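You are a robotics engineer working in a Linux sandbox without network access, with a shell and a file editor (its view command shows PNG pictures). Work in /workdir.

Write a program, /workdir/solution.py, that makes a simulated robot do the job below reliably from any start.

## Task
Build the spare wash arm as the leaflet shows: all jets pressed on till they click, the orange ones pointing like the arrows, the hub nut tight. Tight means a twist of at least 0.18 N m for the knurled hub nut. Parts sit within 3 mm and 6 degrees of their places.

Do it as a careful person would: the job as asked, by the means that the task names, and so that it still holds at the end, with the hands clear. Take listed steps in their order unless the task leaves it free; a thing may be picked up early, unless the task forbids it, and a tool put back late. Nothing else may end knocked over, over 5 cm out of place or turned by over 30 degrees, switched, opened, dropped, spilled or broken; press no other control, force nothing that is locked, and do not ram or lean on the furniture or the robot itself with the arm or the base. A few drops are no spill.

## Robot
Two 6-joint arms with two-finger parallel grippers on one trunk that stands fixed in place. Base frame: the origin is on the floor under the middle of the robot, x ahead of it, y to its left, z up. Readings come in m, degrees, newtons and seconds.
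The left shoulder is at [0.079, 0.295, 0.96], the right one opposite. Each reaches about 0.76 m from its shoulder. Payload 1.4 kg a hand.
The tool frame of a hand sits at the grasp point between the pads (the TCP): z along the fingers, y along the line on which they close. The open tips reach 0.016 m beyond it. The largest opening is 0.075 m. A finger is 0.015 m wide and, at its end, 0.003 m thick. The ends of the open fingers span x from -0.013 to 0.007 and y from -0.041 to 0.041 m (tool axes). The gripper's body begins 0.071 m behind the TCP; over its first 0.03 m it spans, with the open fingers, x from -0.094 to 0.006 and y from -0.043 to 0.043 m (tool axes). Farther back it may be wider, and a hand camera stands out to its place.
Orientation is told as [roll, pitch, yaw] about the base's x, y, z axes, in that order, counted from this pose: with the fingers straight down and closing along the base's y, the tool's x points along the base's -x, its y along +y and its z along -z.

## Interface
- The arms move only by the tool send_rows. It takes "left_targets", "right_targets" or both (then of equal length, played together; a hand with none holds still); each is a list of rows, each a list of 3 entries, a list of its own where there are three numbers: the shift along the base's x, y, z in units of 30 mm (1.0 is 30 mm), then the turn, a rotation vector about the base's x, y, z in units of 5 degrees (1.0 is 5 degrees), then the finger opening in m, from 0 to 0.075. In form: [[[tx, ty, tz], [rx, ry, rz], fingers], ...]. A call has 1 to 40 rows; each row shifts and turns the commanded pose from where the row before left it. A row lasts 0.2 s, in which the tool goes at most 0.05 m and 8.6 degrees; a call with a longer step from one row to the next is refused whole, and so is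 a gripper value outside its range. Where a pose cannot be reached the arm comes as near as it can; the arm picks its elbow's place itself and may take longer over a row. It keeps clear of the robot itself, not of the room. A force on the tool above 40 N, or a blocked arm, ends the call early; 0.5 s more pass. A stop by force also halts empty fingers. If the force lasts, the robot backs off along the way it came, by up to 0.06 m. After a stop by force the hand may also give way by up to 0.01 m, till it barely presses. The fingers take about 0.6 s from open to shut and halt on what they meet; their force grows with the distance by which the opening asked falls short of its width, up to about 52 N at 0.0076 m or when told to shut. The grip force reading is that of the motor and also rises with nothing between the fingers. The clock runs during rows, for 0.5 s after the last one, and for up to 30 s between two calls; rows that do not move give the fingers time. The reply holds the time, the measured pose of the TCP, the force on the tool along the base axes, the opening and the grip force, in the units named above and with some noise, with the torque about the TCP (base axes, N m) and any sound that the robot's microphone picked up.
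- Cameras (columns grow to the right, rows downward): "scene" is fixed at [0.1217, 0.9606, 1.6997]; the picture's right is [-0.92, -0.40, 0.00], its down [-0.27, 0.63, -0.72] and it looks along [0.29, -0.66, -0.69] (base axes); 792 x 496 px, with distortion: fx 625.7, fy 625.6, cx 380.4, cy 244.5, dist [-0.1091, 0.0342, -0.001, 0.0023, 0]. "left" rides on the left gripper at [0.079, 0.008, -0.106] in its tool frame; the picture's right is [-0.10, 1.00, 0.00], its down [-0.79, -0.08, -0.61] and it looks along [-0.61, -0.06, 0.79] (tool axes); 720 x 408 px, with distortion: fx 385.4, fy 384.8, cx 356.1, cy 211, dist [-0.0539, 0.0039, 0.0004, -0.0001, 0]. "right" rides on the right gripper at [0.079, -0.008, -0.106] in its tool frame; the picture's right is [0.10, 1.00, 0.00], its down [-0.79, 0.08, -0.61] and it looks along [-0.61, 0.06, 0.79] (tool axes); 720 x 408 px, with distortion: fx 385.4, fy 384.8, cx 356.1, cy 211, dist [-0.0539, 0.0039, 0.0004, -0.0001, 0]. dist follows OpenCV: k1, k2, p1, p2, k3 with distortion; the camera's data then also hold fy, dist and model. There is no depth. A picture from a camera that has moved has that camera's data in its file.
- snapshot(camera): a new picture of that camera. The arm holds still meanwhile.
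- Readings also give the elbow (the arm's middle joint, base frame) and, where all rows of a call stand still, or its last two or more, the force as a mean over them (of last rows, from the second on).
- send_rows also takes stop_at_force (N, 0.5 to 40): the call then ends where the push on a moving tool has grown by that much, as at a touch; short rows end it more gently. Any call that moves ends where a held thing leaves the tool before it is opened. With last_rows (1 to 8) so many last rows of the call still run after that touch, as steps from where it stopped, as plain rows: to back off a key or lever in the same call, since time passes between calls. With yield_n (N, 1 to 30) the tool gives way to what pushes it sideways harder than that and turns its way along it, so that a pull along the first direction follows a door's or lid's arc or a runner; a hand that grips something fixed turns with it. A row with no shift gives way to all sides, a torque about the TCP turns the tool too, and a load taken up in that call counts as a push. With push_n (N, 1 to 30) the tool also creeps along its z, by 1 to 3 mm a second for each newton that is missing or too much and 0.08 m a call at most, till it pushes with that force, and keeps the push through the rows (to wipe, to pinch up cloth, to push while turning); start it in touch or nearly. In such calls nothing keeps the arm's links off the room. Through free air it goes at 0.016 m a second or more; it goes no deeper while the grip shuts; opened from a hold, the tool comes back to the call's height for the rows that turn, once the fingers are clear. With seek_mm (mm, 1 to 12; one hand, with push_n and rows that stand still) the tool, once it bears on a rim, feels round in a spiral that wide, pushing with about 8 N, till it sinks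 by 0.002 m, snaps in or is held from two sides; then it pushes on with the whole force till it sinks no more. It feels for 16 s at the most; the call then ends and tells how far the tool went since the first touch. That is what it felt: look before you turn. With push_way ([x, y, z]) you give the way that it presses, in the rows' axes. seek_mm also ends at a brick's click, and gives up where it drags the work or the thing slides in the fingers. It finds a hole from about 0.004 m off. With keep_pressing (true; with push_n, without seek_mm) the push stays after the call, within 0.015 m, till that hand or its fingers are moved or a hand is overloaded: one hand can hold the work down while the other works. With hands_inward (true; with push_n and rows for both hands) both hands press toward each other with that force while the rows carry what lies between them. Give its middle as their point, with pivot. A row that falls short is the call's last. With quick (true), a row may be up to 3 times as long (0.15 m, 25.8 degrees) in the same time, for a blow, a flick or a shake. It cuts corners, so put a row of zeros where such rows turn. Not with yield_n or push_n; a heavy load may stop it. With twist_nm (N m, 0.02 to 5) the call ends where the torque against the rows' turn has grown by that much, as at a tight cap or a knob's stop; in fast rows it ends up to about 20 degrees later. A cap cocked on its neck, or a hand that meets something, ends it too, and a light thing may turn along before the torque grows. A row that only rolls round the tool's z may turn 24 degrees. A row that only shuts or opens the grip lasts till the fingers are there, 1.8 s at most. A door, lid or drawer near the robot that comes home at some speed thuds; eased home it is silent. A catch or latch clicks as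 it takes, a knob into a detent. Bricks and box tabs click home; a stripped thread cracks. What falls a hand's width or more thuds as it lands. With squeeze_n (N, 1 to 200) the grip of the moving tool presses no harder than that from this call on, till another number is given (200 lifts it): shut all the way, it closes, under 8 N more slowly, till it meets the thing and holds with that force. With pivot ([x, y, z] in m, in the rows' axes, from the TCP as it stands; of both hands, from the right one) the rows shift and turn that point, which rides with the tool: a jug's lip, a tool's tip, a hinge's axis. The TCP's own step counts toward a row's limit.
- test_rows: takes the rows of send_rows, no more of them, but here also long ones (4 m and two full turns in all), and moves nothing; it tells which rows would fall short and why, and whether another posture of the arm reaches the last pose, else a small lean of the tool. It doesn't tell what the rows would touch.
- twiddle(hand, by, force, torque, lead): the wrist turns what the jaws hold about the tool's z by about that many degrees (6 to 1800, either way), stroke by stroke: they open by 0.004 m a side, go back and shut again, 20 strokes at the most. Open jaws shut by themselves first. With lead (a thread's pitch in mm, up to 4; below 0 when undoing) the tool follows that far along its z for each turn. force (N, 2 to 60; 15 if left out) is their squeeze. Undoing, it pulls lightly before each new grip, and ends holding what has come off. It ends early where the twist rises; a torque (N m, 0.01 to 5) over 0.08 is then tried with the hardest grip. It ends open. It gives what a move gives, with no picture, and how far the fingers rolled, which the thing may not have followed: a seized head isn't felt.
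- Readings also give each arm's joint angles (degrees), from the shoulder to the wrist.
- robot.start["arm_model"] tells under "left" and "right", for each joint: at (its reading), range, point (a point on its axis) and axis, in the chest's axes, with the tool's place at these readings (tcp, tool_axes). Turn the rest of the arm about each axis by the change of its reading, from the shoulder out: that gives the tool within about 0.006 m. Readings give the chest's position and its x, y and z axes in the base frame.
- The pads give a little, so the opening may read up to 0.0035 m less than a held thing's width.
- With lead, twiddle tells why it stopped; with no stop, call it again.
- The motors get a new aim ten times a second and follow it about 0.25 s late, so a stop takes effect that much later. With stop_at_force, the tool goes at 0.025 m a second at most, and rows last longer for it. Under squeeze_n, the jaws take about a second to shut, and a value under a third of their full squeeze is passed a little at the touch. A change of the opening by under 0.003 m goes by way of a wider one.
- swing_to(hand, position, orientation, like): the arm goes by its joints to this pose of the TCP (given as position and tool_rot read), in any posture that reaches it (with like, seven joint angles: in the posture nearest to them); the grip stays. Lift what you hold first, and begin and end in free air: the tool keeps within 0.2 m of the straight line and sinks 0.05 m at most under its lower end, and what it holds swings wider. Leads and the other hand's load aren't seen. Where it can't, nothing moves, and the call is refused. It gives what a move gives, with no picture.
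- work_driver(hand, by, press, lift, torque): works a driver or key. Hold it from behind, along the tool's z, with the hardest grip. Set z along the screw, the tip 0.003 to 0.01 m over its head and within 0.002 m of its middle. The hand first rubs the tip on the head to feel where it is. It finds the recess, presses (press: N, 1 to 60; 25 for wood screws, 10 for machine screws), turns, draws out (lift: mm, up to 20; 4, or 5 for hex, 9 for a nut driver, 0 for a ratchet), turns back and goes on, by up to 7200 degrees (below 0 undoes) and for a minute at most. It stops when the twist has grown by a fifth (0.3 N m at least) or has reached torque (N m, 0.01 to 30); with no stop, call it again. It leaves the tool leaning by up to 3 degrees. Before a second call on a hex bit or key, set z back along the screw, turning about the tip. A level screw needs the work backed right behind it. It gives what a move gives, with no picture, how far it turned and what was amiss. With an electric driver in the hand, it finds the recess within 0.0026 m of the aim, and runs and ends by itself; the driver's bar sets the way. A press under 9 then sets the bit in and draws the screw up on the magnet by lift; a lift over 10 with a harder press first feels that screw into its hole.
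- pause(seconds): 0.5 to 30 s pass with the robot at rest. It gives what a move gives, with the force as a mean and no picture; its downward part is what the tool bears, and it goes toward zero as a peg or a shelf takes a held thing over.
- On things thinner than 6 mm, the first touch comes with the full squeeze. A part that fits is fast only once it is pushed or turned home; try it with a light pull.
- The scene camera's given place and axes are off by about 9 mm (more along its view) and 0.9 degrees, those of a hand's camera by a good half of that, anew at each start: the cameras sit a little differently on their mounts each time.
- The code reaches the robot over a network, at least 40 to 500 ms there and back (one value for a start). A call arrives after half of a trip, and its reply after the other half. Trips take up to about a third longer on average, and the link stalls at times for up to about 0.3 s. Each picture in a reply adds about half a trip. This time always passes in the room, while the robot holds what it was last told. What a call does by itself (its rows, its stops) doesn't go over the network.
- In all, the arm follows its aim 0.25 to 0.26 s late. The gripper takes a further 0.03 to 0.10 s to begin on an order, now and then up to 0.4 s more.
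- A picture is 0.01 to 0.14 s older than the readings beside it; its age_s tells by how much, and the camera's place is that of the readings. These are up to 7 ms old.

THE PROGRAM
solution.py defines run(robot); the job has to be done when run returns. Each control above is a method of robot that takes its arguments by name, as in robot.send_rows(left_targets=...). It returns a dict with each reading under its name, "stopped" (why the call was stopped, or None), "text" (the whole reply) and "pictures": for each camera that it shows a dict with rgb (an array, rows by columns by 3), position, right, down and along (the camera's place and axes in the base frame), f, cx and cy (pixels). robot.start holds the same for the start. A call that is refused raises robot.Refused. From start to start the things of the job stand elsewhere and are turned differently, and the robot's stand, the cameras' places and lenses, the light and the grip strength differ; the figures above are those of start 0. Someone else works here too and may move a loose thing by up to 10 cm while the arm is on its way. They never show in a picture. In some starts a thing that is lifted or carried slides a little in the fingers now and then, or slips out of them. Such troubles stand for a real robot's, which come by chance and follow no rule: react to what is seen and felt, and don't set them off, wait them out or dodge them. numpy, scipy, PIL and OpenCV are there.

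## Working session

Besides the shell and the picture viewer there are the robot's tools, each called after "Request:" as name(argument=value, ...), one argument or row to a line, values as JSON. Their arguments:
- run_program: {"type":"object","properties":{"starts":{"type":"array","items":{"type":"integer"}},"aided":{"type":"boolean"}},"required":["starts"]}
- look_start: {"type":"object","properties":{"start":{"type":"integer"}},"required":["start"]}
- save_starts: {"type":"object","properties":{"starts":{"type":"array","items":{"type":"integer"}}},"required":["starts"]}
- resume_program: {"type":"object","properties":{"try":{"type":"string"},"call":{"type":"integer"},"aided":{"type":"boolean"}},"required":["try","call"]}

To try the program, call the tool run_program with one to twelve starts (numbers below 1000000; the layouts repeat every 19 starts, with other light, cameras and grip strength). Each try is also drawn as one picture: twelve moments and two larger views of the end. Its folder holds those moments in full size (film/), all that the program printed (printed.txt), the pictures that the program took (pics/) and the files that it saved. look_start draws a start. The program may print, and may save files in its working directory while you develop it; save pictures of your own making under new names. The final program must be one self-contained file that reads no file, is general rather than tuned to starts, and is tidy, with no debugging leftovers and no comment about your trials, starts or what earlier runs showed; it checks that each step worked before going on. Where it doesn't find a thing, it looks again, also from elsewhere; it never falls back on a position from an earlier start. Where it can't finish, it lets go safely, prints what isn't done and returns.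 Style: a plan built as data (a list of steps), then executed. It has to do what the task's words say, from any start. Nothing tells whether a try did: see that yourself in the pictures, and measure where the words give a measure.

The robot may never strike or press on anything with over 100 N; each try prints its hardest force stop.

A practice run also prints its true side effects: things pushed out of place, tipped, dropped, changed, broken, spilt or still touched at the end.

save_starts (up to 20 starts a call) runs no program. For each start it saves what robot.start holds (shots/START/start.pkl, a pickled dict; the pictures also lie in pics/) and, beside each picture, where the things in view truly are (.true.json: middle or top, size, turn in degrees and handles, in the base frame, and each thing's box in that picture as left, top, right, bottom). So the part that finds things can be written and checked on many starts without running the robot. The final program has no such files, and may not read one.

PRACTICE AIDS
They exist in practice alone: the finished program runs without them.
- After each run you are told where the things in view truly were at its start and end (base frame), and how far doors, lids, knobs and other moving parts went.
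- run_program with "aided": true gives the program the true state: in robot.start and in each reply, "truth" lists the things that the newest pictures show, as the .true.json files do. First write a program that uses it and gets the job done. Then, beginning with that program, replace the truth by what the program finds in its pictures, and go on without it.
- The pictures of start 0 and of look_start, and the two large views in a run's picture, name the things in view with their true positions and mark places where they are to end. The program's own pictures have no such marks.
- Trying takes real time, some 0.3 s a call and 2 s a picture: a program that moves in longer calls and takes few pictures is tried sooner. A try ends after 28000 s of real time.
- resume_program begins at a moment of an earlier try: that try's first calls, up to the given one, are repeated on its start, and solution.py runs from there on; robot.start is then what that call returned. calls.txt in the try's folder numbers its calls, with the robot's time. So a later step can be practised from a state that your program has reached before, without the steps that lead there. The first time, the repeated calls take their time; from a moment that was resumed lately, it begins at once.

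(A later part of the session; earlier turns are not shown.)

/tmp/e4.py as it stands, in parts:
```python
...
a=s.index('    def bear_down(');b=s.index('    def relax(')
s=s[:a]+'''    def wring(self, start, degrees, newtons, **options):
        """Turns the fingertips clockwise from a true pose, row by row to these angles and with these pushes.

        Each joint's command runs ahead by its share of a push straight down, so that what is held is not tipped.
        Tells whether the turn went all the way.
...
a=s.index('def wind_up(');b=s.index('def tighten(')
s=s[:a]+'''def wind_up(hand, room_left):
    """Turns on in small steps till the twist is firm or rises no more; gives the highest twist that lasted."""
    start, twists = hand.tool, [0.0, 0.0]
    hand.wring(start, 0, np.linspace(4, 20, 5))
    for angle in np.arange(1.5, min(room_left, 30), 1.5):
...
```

View /workdir/runs/036_start304/film.png

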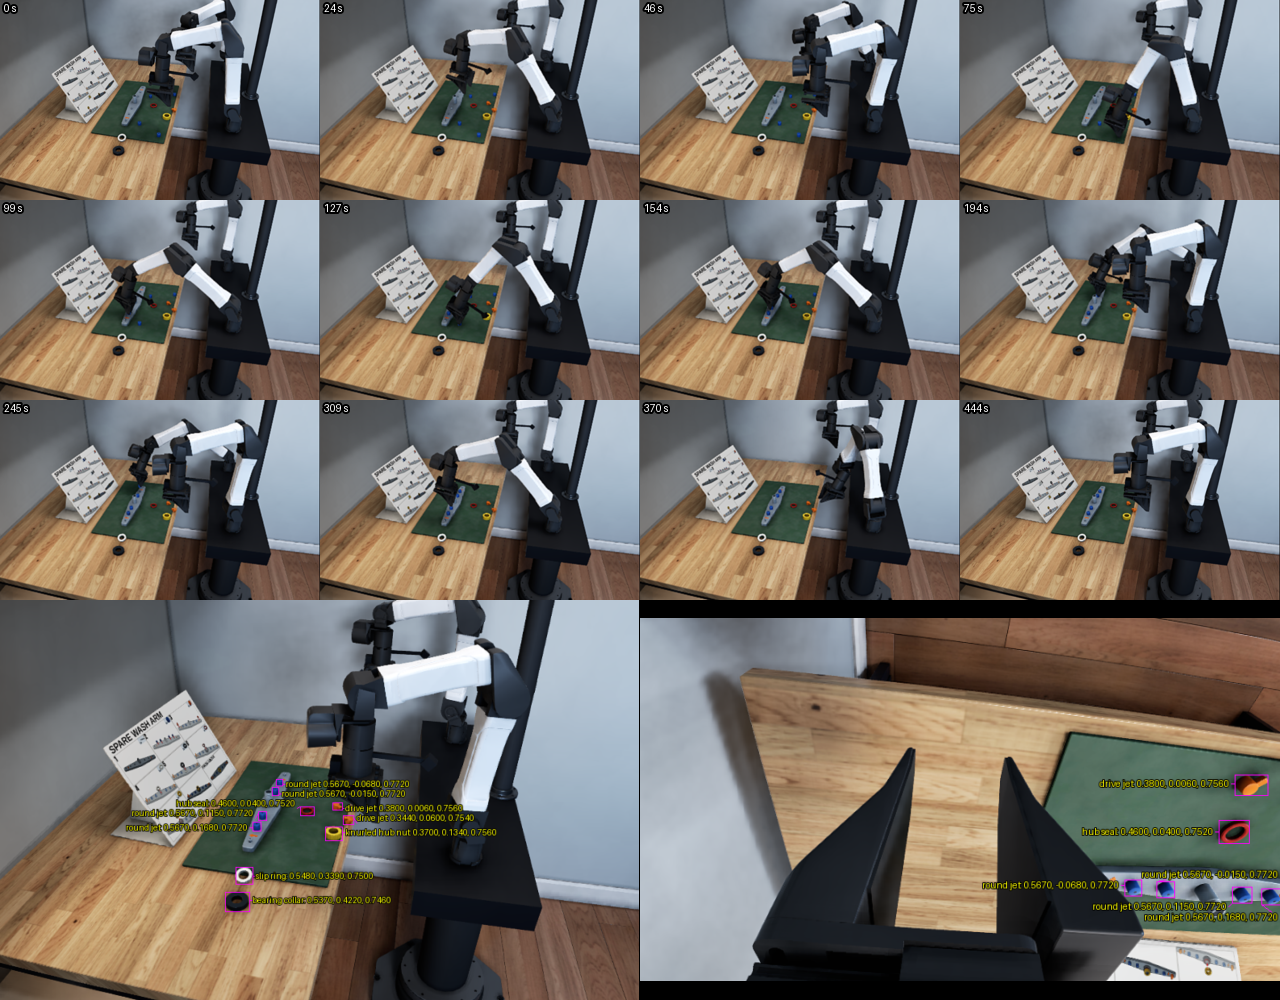

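```bash
cd /workdir/dev; sed -n 1,330p p9_skills.py
```

```text
# ---------------------------------------------------------------- going places and looking round

# Points to look at, in the board's axes for the right hand: a first round, and one for what that has missed.
FIRST_ROUND = [(0.14, -0.13), (0.1, 0.01), (0.3, 0.01), (0.34, -0.13)]
SECOND_ROUND = [(0.0, -0.1), (0.0, 0.07), (0.2, 0.1), (0.43, 0.03), (0.43, -0.12), (0.22, -0.08)]
OVERVIEWS = [((0.38, 0.14, 1.0), -0.25, 0.1), ((0.48, 0.08, 1.0), -0.3, 0.35), ((0.34, 0.2, 1.02), 0.0, 0.0)]


def go(bench, hand, goal):
    if "board" in bench.found:
        hand.follow(route(hand, room_on(bench), goal))
    else:
        hand.follow(swing(hand, hand.tool, goal))


def park(bench, hand):
    if not hand.parked:
        go(bench, hand, pose((0.27, hand.sign * 0.36, 0.98), tool_axes(0, 0)))
        hand.parked = True


def travel(bench, hand, goal):
    """Takes a hand to a pose, with the other one out of its way."""
    for other in bench.hands:
        if other is not hand:
            park(bench, other)
    go(bench, hand, goal)


def overview_pose(hand, position, yaw, tilt):
    return pose(np.multiply(position, (1, hand.sign, 1)), tool_axes(hand.sign * yaw, tilt))


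def find_work(bench, hand):
    """Looks from above till the board and the wash arm are made out."""
    for view in OVERVIEWS:
        travel(bench, hand, overview_pose(hand, *view))
        picture = bench.look(hand)
        if {"board", "wash"} <= picture.made_out:
            return bench.take_stock(picture)
        if "board" in picture.made_out:
            bench.found.discard("wash")
    raise Trouble("the board and the wash arm were not made out")


def look_at(bench, hand, point, on_deck=False):
    travel(bench, hand, view_pose(hand, point, 0.33, bench.board[2, 3] + 0.12))
    picture = bench.look(hand)
    bench.take_stock(picture, on_deck)
    return picture


def survey(bench, hand):
    """Measures a hand's camera and joints, and notes the parts on its side."""
    fits = []
    for view in OVERVIEWS:
        travel(bench, hand, overview_pose(hand, *view))
        fits.append(hand.find_fingers())
        if fits[-1].support > 0.8:
            break
    hand.mount = inv(max(fits, key=lambda fit: fit.support).place)
    find_work(bench, hand)
    for along, across in FIRST_ROUND:
        look_at(bench, hand, apply(bench.board, (-hand.sign * along, across, 0)))


def look_for(bench, kind):
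    """Looks round, nearest first, till all parts of a kind are noted."""
    for on_deck, views in enumerate((FIRST_ROUND, SECOND_ROUND + FIRST_ROUND)):
        for hand in sorted(bench.hands, key=lambda hand: hand.parked):
            points = [apply(bench.board, (-hand.sign * along, across, 0)) for along, across in views]
            for point in sorted(points, key=lambda point, start=hand.tool[:3, 3]: np.linalg.norm(point - start)):
                if len(bench.parts(kind)) >= max(bench.wanted(kind) - bench.missing[kind], 1):
                    return
                look_at(bench, hand, point, on_deck)
    bench.missing[kind] = bench.wanted(kind) - len(bench.parts(kind))
    if not bench.parts(kind):
        raise Trouble(f"no {kind.name} was found")


# ---------------------------------------------------------------- picking up and setting down

def aim_again(bench, hand, part, goal):
    """A closer look at the part that is to be picked up; gives it, and the grasp moved along with it."""
    picture = bench.look(hand)
    seen = make_out(picture, part.kind, middle_of(part.kind, part.place), bench.height_at, part)
    bench.forget(part)
    if seen:
        bench.note(seen)
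        step = gap(part.place, seen.place)
        if np.linalg.norm(step[:3]) < 0.012 and np.linalg.norm(step[3:6 if part.kind is DRIVE_JET else 5]) < 0.3 and seen.stance == part.stance:
            turn = wrap(heading_of(seen.place) - heading_of(part.place)) if part.kind is DRIVE_JET or part.stance == "lying" else 0
            return seen, flat_pose(*middle_of(part.kind, seen.place), turn) @ shifted(goal, -middle_of(part.kind, part.place))
    bench.take_stock(picture)
    raise Trouble(f"the {part.kind.name} does not lie as noted")


def settle(hand, goal, tolerance, free=True):
    """Brings the fingertips to their goal; tells how far off they are at last."""
    for tries in range(5):
        error = np.linalg.norm((apply(hand.tool, UP * TIP) - apply(goal, UP * TIP)) @ goal[:3, :3] * (1, 0.6, 1))
        if error < tolerance or tries == 4:
            return error
        hand.trim(goal, UP * TIP, (1, 1, 1, 0.02, 0.02, 0.02), free)


def back_off(hand, height):
    hand.line(raised(hand, hand.tool, hand.tool[2, 3] + height))


def pick(bench, move, part):
    hand, kind, goal = move.hand, part.kind, move.tool
    hand.opening = move.opening
    hand.tried.append(goal)
    travel(bench, hand, backed_off(goal))
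    part, goal = aim_again(bench, hand, part, goal)
    hand.line(shifted(goal, UP * 0.025))
    part, goal = aim_again(bench, hand, part, goal)
    hand.line(goal, 0.008)
    if settle(hand, goal, 0.0015) > 0.004:
        raise Trouble(f"the fingers did not get down to the {kind.name}")
    if kind.height < 0.01 and hand.tool[2, 3] > goal[2, 3] - 0.0005:
        hand.lean_on(0.003)
    held = inv(hand.tool) @ part.place
    hand.grip(0.0)
    if not 2 * kind.radius - 0.005 < hand.width < move.opening - 0.009:
        hand.grip(move.opening)
        raise Trouble(f"the fingers missed the {kind.name}")
    held = shifted(held, -middle_of(kind, held) * (0, 1, 0))
    hand.load = Load(kind, held, held)
    for each in bench.hands:
        each.snaps, each.tried = 0, []
    bench.forget(part)
    back_off(hand, 0.03)


def let_go(hand):
    hand.relax()
    hand.load = None
    hand.grip(min(hand.width + 0.014, WIDEST))


def set_down(bench, hand, axes, spot):
    kind, spot = hand.load.kind, apply(inv(bench.board), spot)

    def goal():
        tool = rest_pose(kind, hand.load.place, axes, apply(bench.board, spot))
        return shifted(tool, UP * max(-room_on(bench).clearance(tool[None], hand_points(hand.width))[0][0], 0))

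    travel(bench, hand, shifted(goal(), UP * 0.025))
    bench.look(hand)
    hand.line(goal(), 0.008)
    if hand.tool[2, 3] > goal()[2, 3] + 0.001:
        hand.lean_on(0.004)
    middle = middle_of(kind, hand.tool @ hand.load.place)
    let_go(hand)
    start = hand.tool
    hand.follow(between(start, shifted(start, UP * 0.025), (0.3, 0.6, 1)) + between(shifted(start, UP * 0.025), backed_off(start), (0.3, 0.6, 1)))
    picture = bench.look(hand)
    seen = make_out(picture, kind, middle, bench.height_at)
    if seen:
        bench.note(seen)
    else:
        bench.take_stock(picture)


def look_closely(bench, part):
    """Looks at a loose part from near by; at a round jet on its side from an end, since from above both ends look alike."""
    middle, axis = middle_of(part.kind, part.place), part.place[:3, 2]
    ways = (axis - UP, -axis - UP) if part.kind is ROUND_JET and part.stance == "lying" else (-UP,)
    hand = bench.nearest_hand(middle)
    travel(bench, hand, view_pose(hand, middle, 0.28, bench.board[2, 3] + 0.09, ways))
    picture = bench.look(hand)
    seen = make_out(picture, part.kind, middle_of(part.kind, part.place), bench.height_at, part)
    bench.forget(part)
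    if not seen:
        bench.take_stock(picture)
        raise Trouble(f"the {part.kind.name} does not lie as noted")
    bench.note(seen)
    return seen


def carry_over(bench, part, move):
    pick(bench, move, part)
    set_down(bench, move.hand, move.end_axes, move.spot)


def make_room(bench, part):
    """Moves a loose neighbour, or else the wash arm, away from a part that cannot be grasped."""
    for other in bench.parts():
        if 0.012 < np.linalg.norm(other.place[:3, 3] - part.place[:3, 3]) < 0.065:
            move = relay_move(bench, other, bench.wash @ seat_for(bench, other.kind, 0, DECK), [(*part.place[:2, 3], 0.05, 0)])
            if move:
                return carry_over(bench, other, move)
    along, across, _ = apply(inv(bench.wash), part.place[:3, 3])
    if abs(along) > 0.23 or abs(across) > blade_width(min(abs(along), 0.2)) + 0.045:
        raise Trouble(f"the {part.kind.name} cannot be reached")
    slide_wash(bench, bench.wash @ pose((0, -0.03 * np.sign(across), 0)))


def relay(bench, part, seat, reserved=()):
    """Sets a loose part down where it is easier to take to its seat, or does what has to come before that."""
    if part.stance != "flat" or part.score < 0.8 or bench.retries:
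        noted, part = part, look_closely(bench, part)
        if part.stance == "flat" != noted.stance:
            return
    move = relay_move(bench, part, seat, reserved)
    if move:
        carry_over(bench, part, move)
    else:
        make_room(bench, part)


def recover(bench):
    """After a trouble: frees the hands, with no part left in them."""
    for hand in bench.hands:
        if not hand.parked and "board" in bench.found:
            hand.relax()
            if hand.opening == 0 and (not hand.load or hand.snaps):
                let_go(hand)
            room = room_on(bench)
            if np.minimum(*room.clearance(hand.tool[None], hand_points(hand.width, hand.load)))[0] < 0.02:
                back_off(hand, 0.055)
    for hand in sorted(bench.hands, key=lambda hand: hand.parked):
        if "board" in bench.found and "wash" not in bench.found:
            find_work(bench, hand)
        if hand.load:
            set_down(bench, hand, *nearest_rest(bench, hand))


# ---------------------------------------------------------------- drawing the wash arm near

HUB = Kind("hub", HUB_RADIUS, 0.016, 0.0, 0.0, "grey")


def take_hold(bench, kind, place, stations=()):
    """Closes a hand round something on the wash arm, in a way that also works at the stations; gives that hand."""
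    moves = []
    for hand in bench.hands:
        tables = [grasp_table(hand, room_on(bench, wash=wash), kind, wash @ place) for wash in (bench.wash, *stations)]
        cost = sum(table.cost for table in tables) + nozzle_cost(kind)
        best = best_of(cost)
        moves.append((cost[best], hand, inv(bench.wash) @ tables[0].tools[best], tables[0].openings[best]))
    cost, hand, grasp, opening = min(moves, key=lambda move: move[0])
    if cost > NEVER:
        raise Trouble(f"the {kind.name} cannot be reached")
    hand.opening = opening
    travel(bench, hand, backed_off(bench.wash @ grasp))
    bench.watch(hand)
    hand.line(shifted(bench.wash @ grasp, UP * 0.025))
    bench.watch(hand)
    hand.line(bench.wash @ grasp, 0.008)
    settle(hand, bench.wash @ grasp, 0.0015)
    held = inv(hand.tool) @ bench.wash @ place
    hand.grip(0.0)
    bench.belief.loosen("wash", 0.001, 0.5)
    if abs(hand.width - 2 * kind.radius) > 0.005:
        raise Trouble(f"the fingers missed the {kind.name}")
    return hand, shifted(held, -middle_of(kind, held) * (0, 1, 0))


def slide_wash(bench, station):
    """Takes the wash arm by its hub, or by the nut on it, and slides it to a station."""
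    stack = [seat[2, 3] + kind.height for kind, seat in bench.mounted if kind.bore]
    kind, handle = (HUB, pose(UP * max([0.034] + stack))) if bench.wanted(NUT) else bench.mounted[-1]
    hand, held = take_hold(bench, kind, handle, [station])
    try:
        hand.line(station @ handle @ inv(held), 0.006, free=False)
    finally:
        now = hand.tool @ held @ inv(handle)
        bench.belief.put("wash", now[0, 3], now[1, 3], yaw_of(now))
        bench.belief.loosen("wash", 0.003, 2)
    let_go(hand)
    back_off(hand, 0.045)
    bench.watch(hand)


def draw_near(bench, points, tilt, spare):
    """Slides the wash arm till these points of it are in reach with the fingers leaned by tilt, or spare more."""
    station = None
    for _ in range(14):
        if within_reach(bench, bench.wash[None], points, tilt + spare, 0)[0] and abs(np.sin(yaw_of(inv(bench.board) @ bench.wash))) < 0.4:
            return
        for kind in filter(bench.wanted, STOCK):
            look_for(bench, kind)
        station = best_station(bench, points, tilt) if station is None else station
        in_the_way = blockers(bench, station)
        if in_the_way:
            part = min(in_the_way, key=lambda part: part.place[0, 3])
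            along = 0 if part.kind.bore else 0.12 * np.sign(apply(inv(station), part.place[:3, 3])[0])
            lane = [post for wash in between(bench.wash, station, np.linspace(0, 1, 6)) for post in wash_posts(wash, [])]
            relay(bench, part, station @ seat_for(bench, part.kind, along, DECK), lane)
        else:
            slide_wash(bench, station)
            station = None
    raise Trouble("the wash arm could not be brought within reach")


def reach_pegs(bench, spare_degrees=5):
    free = [along for along in INNER_PEGS + OUTER_PEGS if all(seat[0, 3] != along for _, seat in bench.mounted)]
    draw_near(bench, [(along, 0, 0.05) for along in free], np.radians(25), np.radians(spare_degrees))


def reach_hub(bench, spare_degrees=0):
    draw_near(bench, [(0, 0, 0.065)], 0.0, np.radians(spare_degrees))


def keep_in_reach(bench, kind):
    """Draws the wash arm near again if it has come to lie too far off for a kind of part."""
    if kind.bore:
        reach_hub(bench, spare_degrees=25)
    else:
        reach_pegs(bench, spare_degrees=10)


# ---------------------------------------------------------------- fitting the parts

# Where to aim beside the seat, in the tool's axes, each time that a centred part has met the rim.
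FEELERS = np.array([(0, 0, 0), (0, 0, 0), (1.5, 0, 0), (-1.5, 0, 0), (0, 1.5, 0), (0, -1.5, 0)]) / 1000
CENTRING = (1, 1, 0.3, 0.02, 0.02, 0.005)
ENTERED = 0.005


def seat_for(bench, kind, along, height):
    return flat_pose(along, 0, height, arrow_heading(along, bench.sense) if kind is DRIVE_JET else 0)


def rim_over(kind, seat):
```

```bash
cd /workdir; ls runs/036_start304/pics/*.png | sed 's/.*\///' | tail -28 | tr '\n' ' '; python - <<'E'
import cv2,glob,numpy as np
fs=sorted(glob.glob('runs/036_start304/pics/*.png'))
fs=[f for f in fs if int(f.split('/')[-1][:3])>=178]
ims=[]
for f in fs[:24]:
    im=cv2.resize(cv2.imread(f),(400,227),interpolation=cv2.INTER_AREA); cv2.putText(im,f.split('/')[-1],(5,15),0,0.5,(0,255,255),1); ims.append(im)
while len(ims)%4: ims.append(ims[0]*0)
cv2.imwrite('/tmp/a.png',np.vstack([np.hstack(ims[i:i+4]) for i in range(0,len(ims),4)]))
E
cat dev/p6a_parts.py; cat dev/p9a_main.py
```

```text
138_right.png 142_right.png 144_right.png 146_right.png 157_right.png 159_right.png 162_right.png 174_right.png 178_left.png 180_left.png 184_left.png 186_left.png 188_left.png 192_left.png 194_left.png 197_right.png 200_right.png 211_left.png 213_left.png 215_left.png 219_left.png 221_left.png 225_left.png 227_left.png 234_left.png 236_left.png 238_left.png 241_left.png 

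# ---------------------------------------------------------------- finding loose parts

# The ranges of log(red / green), log(blue / green) and log(green) within which a colour may be a part's.
SHADES = {
    "blue": ((-2, -0.15), (0.17, 2), (0, 6)), "orange": ((0.15, 1.4), (-3, -0.5), (3.3, 6)),
    "red": ((0.4, 3), (-0.75, 0.3), (0, 6)), "yellow": ((-0.15, 0.42), (-3, -0.4), (3.8, 6)),
    "white": ((-0.15, 0.12), (-0.16, 0.15), (4.95, 6)), "black": ((-0.3, 0.22), (-0.17, 0.3), (0, 5.15)),
}
CELL = 0.0025

Sighting = namedtuple("Sighting", "kind stance place score")


def has_shade(colours, tone):
    red, green, blue = np.moveaxis(np.log(np.maximum(colours, 0) + 4), -1, 0)
    return np.all([(low < value) & (value < high) for value, (low, high) in zip((red - green, blue - green, green), SHADES[tone])], axis=0)


def blobs(view, kind):
    """The places in a top view that stand out on nearly all sides like a kind of part, the clearest first."""
    colours, shown, points = view
    radii = np.hypot(*np.mgrid[-14:15, -14:15]) * CELL

    def mean_over(inner, outer):
        kernel = ((radii >= inner) & (radii <= outer)).astype(np.float32)
        total, share = (cv2.filter2D(layer.astype(np.float32), -1, kernel / kernel.sum(), borderType=cv2.BORDER_CONSTANT)
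                        for layer in (colours * shown[..., None], shown))
        return total / np.maximum(share, 0.01)[..., None], share

    def tone_of(means):
        return channels(means) @ TONES[kind.tone]

    inside, share = mean_over(kind.bore + 0.001 if kind.bore else 0, kind.radius - 0.001)
    patch, patch_share = mean_over(0, 0.004)
    tone = np.where(patch_share > 0.5, tone_of(patch), np.nan)
    around = np.sort([np.roll(tone, np.rint(step[:2] / CELL).astype(int), (0, 1)) for step in circle(kind.radius + 0.012, 12)[0]], axis=0)
    counted = np.maximum(np.sum(np.isfinite(around), axis=0) - 3, 0)
    standing_out = tone_of(inside) - np.take_along_axis(around, counted[None], axis=0)[0] > (8 if kind is COLLAR else 12)
    likely = standing_out & has_shade(inside, kind.tone) & (share > 0.7)
    contrast = ((tone_of(inside) - tone_of(mean_over(kind.radius + 0.002, kind.radius + 0.008)[0])) * likely).astype(np.float32)
    peaks = (contrast > 6) & (contrast == cv2.dilate(contrast, (radii < kind.radius + 0.008).astype(np.uint8)))
    return points[peaks][np.argsort(-contrast[peaks])]


@lru_cache(maxsize=None)
def stances(kind):
    """The ways that a part may lie: a name, how likely it is, its doubt in degrees, and the turns to try."""
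    ways = np.radians(np.arange(0, 360, 30))
    spins = turns(UP, ways if kind is DRIVE_JET else [0])
    free = 12 if kind is DRIVE_JET else 0.1
    leans = [rot(0.42 * np.array([np.cos(way), np.sin(way), 0])) for way in ways[::2]]
    result = [("flat", 1.0, (0.3, 0.3, free), list(turns(UP, np.radians(np.arange(0, 360, 10))) if kind is DRIVE_JET else spins)),
              ("leaning", 0.95, (10, 10, free), [a @ b for a in leans for b in spins])]
    if not kind.bore:
        rolls = turns(UP, np.radians([75, 180, -75] if kind is DRIVE_JET else [0]))
        result += [("lying", 0.9, (12, 8 if kind is DRIVE_JET else 1, free),
                    [a @ rot((0, np.pi / 2, 0)) @ b for a in turns(UP, ways) for b in rolls]),
                   ("upturned", 0.87, (0.3, 0.3, free), [rot((np.pi, 0, 0)) @ spin for spin in spins])]
    return result


def half_height(kind, matrix):
    return kind.radius * np.sin(lean_of(matrix)) + kind.height / 2 * abs(matrix[2, 2])


def middle_of(kind, place):
    return apply(place, UP * kind.height / 2)


def colours_round(picture, place, radius, height, least=9):
    """The colours on a circle round a part's axis; black if too little of it is in view."""
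    pixels = picture.project(apply(place, circle(radius, 16)[0] + UP * height))
    pixels = pixels[picture.shows(pixels)]
    return picture.colours(pixels) if len(pixels) >= least else np.zeros((1, 3))


def ends_agree(picture, place):
    """Whether the end of a jet that shows is the one it is taken for; None if no end shows."""
    rise = unit(inv(place)[:3, 3] - UP * ROUND_JET.height / 2)[2]
    inner, outer = (np.median(colours_round(picture, place, radius, ROUND_JET.height * (rise > 0)).max(axis=1)) for radius in (0.0038, 0.0075))
    return None if abs(rise) < 0.3 or outer < 5 else bool(inner < 0.62 * outer) == bool(rise < 0)


def looks_right(picture, kind, place, least=9):
    """How well the colours agree with a part at a place (in the camera's axes), from 0 to 1."""
    if kind.bore:
        face = colours_round(picture, place, (kind.radius + kind.bore) / 2, kind.height * (inv(place)[2, 3] > 0), least)
        return float(has_shade(face, kind.tone).mean() > 0.6)
    if has_shade(colours_round(picture, place, 0.006, kind.height / 2, least), kind.tone).mean() < 0.35:
        return 0.0
    return {True: 1.0, None: 0.97, False: 0.8}[ends_agree(picture, place)]


def rests_right(kind, stance, place, height_at):
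    """How well the ground bears a part that lies so, from 0 to 1."""
    middle = middle_of(kind, place)
    under = height_at(middle + circle(kind.radius * (1.1 if stance == "leaning" else 0.7), 12)[0])
    if stance == "leaning":
        return 1.0 if np.ptp(under) > 0.003 and lean_of(place) > 0.12 else 0.75
    level = middle[2] - half_height(kind, place)
    return 1.0 if under.max() < level + 0.003 and height_at(middle, 0.003) > level - 0.003 else 0.75


def end_for_end(place):
    """A jet's place with its ends swapped."""
    return place @ pose(UP * ROUND_JET.height, rot((np.pi, 0, 0)))


def make_out(picture, kind, point, height_at, before=None):
    """How a part lies that is seen toward a point; None if there is none. An earlier sighting of it is tried first."""
    eye, view, model = picture.camera[:3, 3], inv(picture.camera), partial(part_edges, kind)
    pixels_per_metre = picture.focal[0] / apply(view, point)[2]
    levels = np.unique(height_at(point + circle(kind.radius + 0.01, 12)[0]))
    best = Sighting(kind, None, None, 0.0)
    as_before = [(stance, 1.05 * liking, doubt, [before.place[:3, :3]]) for stance, liking, doubt, _ in stances(kind)
                 if before and before.stance == stance]
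    for stance, liking, turn_doubt, matrices in as_before + stances(kind):
        if best.score > (0.86 if len(levels) > 1 or stance == "flat" else 0.6 if stance == "leaning" else 0.72):
            continue
        for level in levels[:1] if stance == "leaning" else levels:
            middles = [eye + (point - eye) * (level + half_height(kind, matrix) - eye[2]) / (point[2] - eye[2]) for matrix in matrices]
            guesses = [view @ pose(middle - matrix[:, 2] * kind.height / 2, matrix) for middle, matrix in zip(middles, matrices)]
            slid = slide_outline(picture, model, guesses, 0.011 * pixels_per_metre, 1 if pixels_per_metre < 1700 else 2)
            for start, guess in slid[:4 if stance == "lying" else 2]:
                axes = np.kron(np.eye(2), (picture.camera @ guess)[:3, :3].T)
                covariance = axes @ spread((0.008, 0.008, 0.003 if stance == "leaning" else 0.0007), 0) @ axes.T
                fit = fit_outline(picture, model, start, guess, covariance + spread(0, turn_doubt), (5, 3, 2, 2))
                if stance == "lying" and kind is ROUND_JET and ends_agree(picture, fit.place) is False:
                    fit = fit_outline(picture, model, end_for_end(fit.place), end_for_end(guess), covariance + spread(0, turn_doubt), (3, 2, 2))
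                place, seen = picture.camera @ fit.place, fit.count / len(model(inv(fit.place)[:3, 3]))
                score = liking * fit.support * min(0.3 + seen, 1) / (1 + (fit.strain / 5) ** 4)
                if score > best.score:
                    score *= max(looks_right(picture, kind, fit.place), 0.65 if before else 0) * rests_right(kind, stance, place, height_at)
                    best = max(best, Sighting(kind, stance, place, score), key=lambda sighting: sighting.score)
    return best if best.score > 0.5 else None


# ---------------------------------------------------------------- the plan

Step = namedtuple("Step", "name action arguments", defaults=((),))
TRIES = 8


def make_plan(bench):
    """The leaflet's steps in their order, with what has to come before them."""
    plan = [Step(f"look round with the {hand.side} hand", survey, (hand,)) for hand in bench.hands]
    plan.append(Step("bring the pegs within reach", reach_pegs))
    for kind, pegs in ((ROUND_JET, INNER_PEGS), (DRIVE_JET, OUTER_PEGS)):
        plan += [Step(f"press on {kind.name} {number}", fit_part, (kind, along, DECK)) for number, along in enumerate(pegs, 1)]
    plan.append(Step("bring the hub within reach", reach_hub))
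    height = DECK
    for kind in (SLIP_RING, COLLAR, SEAL, NUT):
        plan.append(Step(f"put on the {kind.name}", fit_part, (kind, 0.0, height)))
        height += kind.height
    plan.append(Step("tighten the hub nut", tighten, (height - NUT.height,)))
    plan.append(Step("take the hands away", clear_hands))
    return plan


def attempt(robot, action, *arguments):
    """Tells whether an action went through."""
    try:
        action(*arguments)
    except (Trouble, robot.Refused, np.linalg.LinAlgError) as trouble:
        print(f"  {trouble}")
        return False
    return True


def carry_out(robot, bench, step):
    for number in range(TRIES):
        bench.retries = number
        if attempt(robot, step.action, bench, *step.arguments):
            return True
        for _ in range(3):
            if attempt(robot, recover, bench):
                break
    return False


def run(robot):
    bench = Bench(robot)
    plan = make_plan(bench)
    for number, step in enumerate(plan):
        print(step.name)
        if not carry_out(robot, bench, step):
            attempt(robot, clear_hands, bench)
            print("Not done: " + "; ".join(step.name for step in plan[number:]))
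            return
    print("The wash arm is built.")
```

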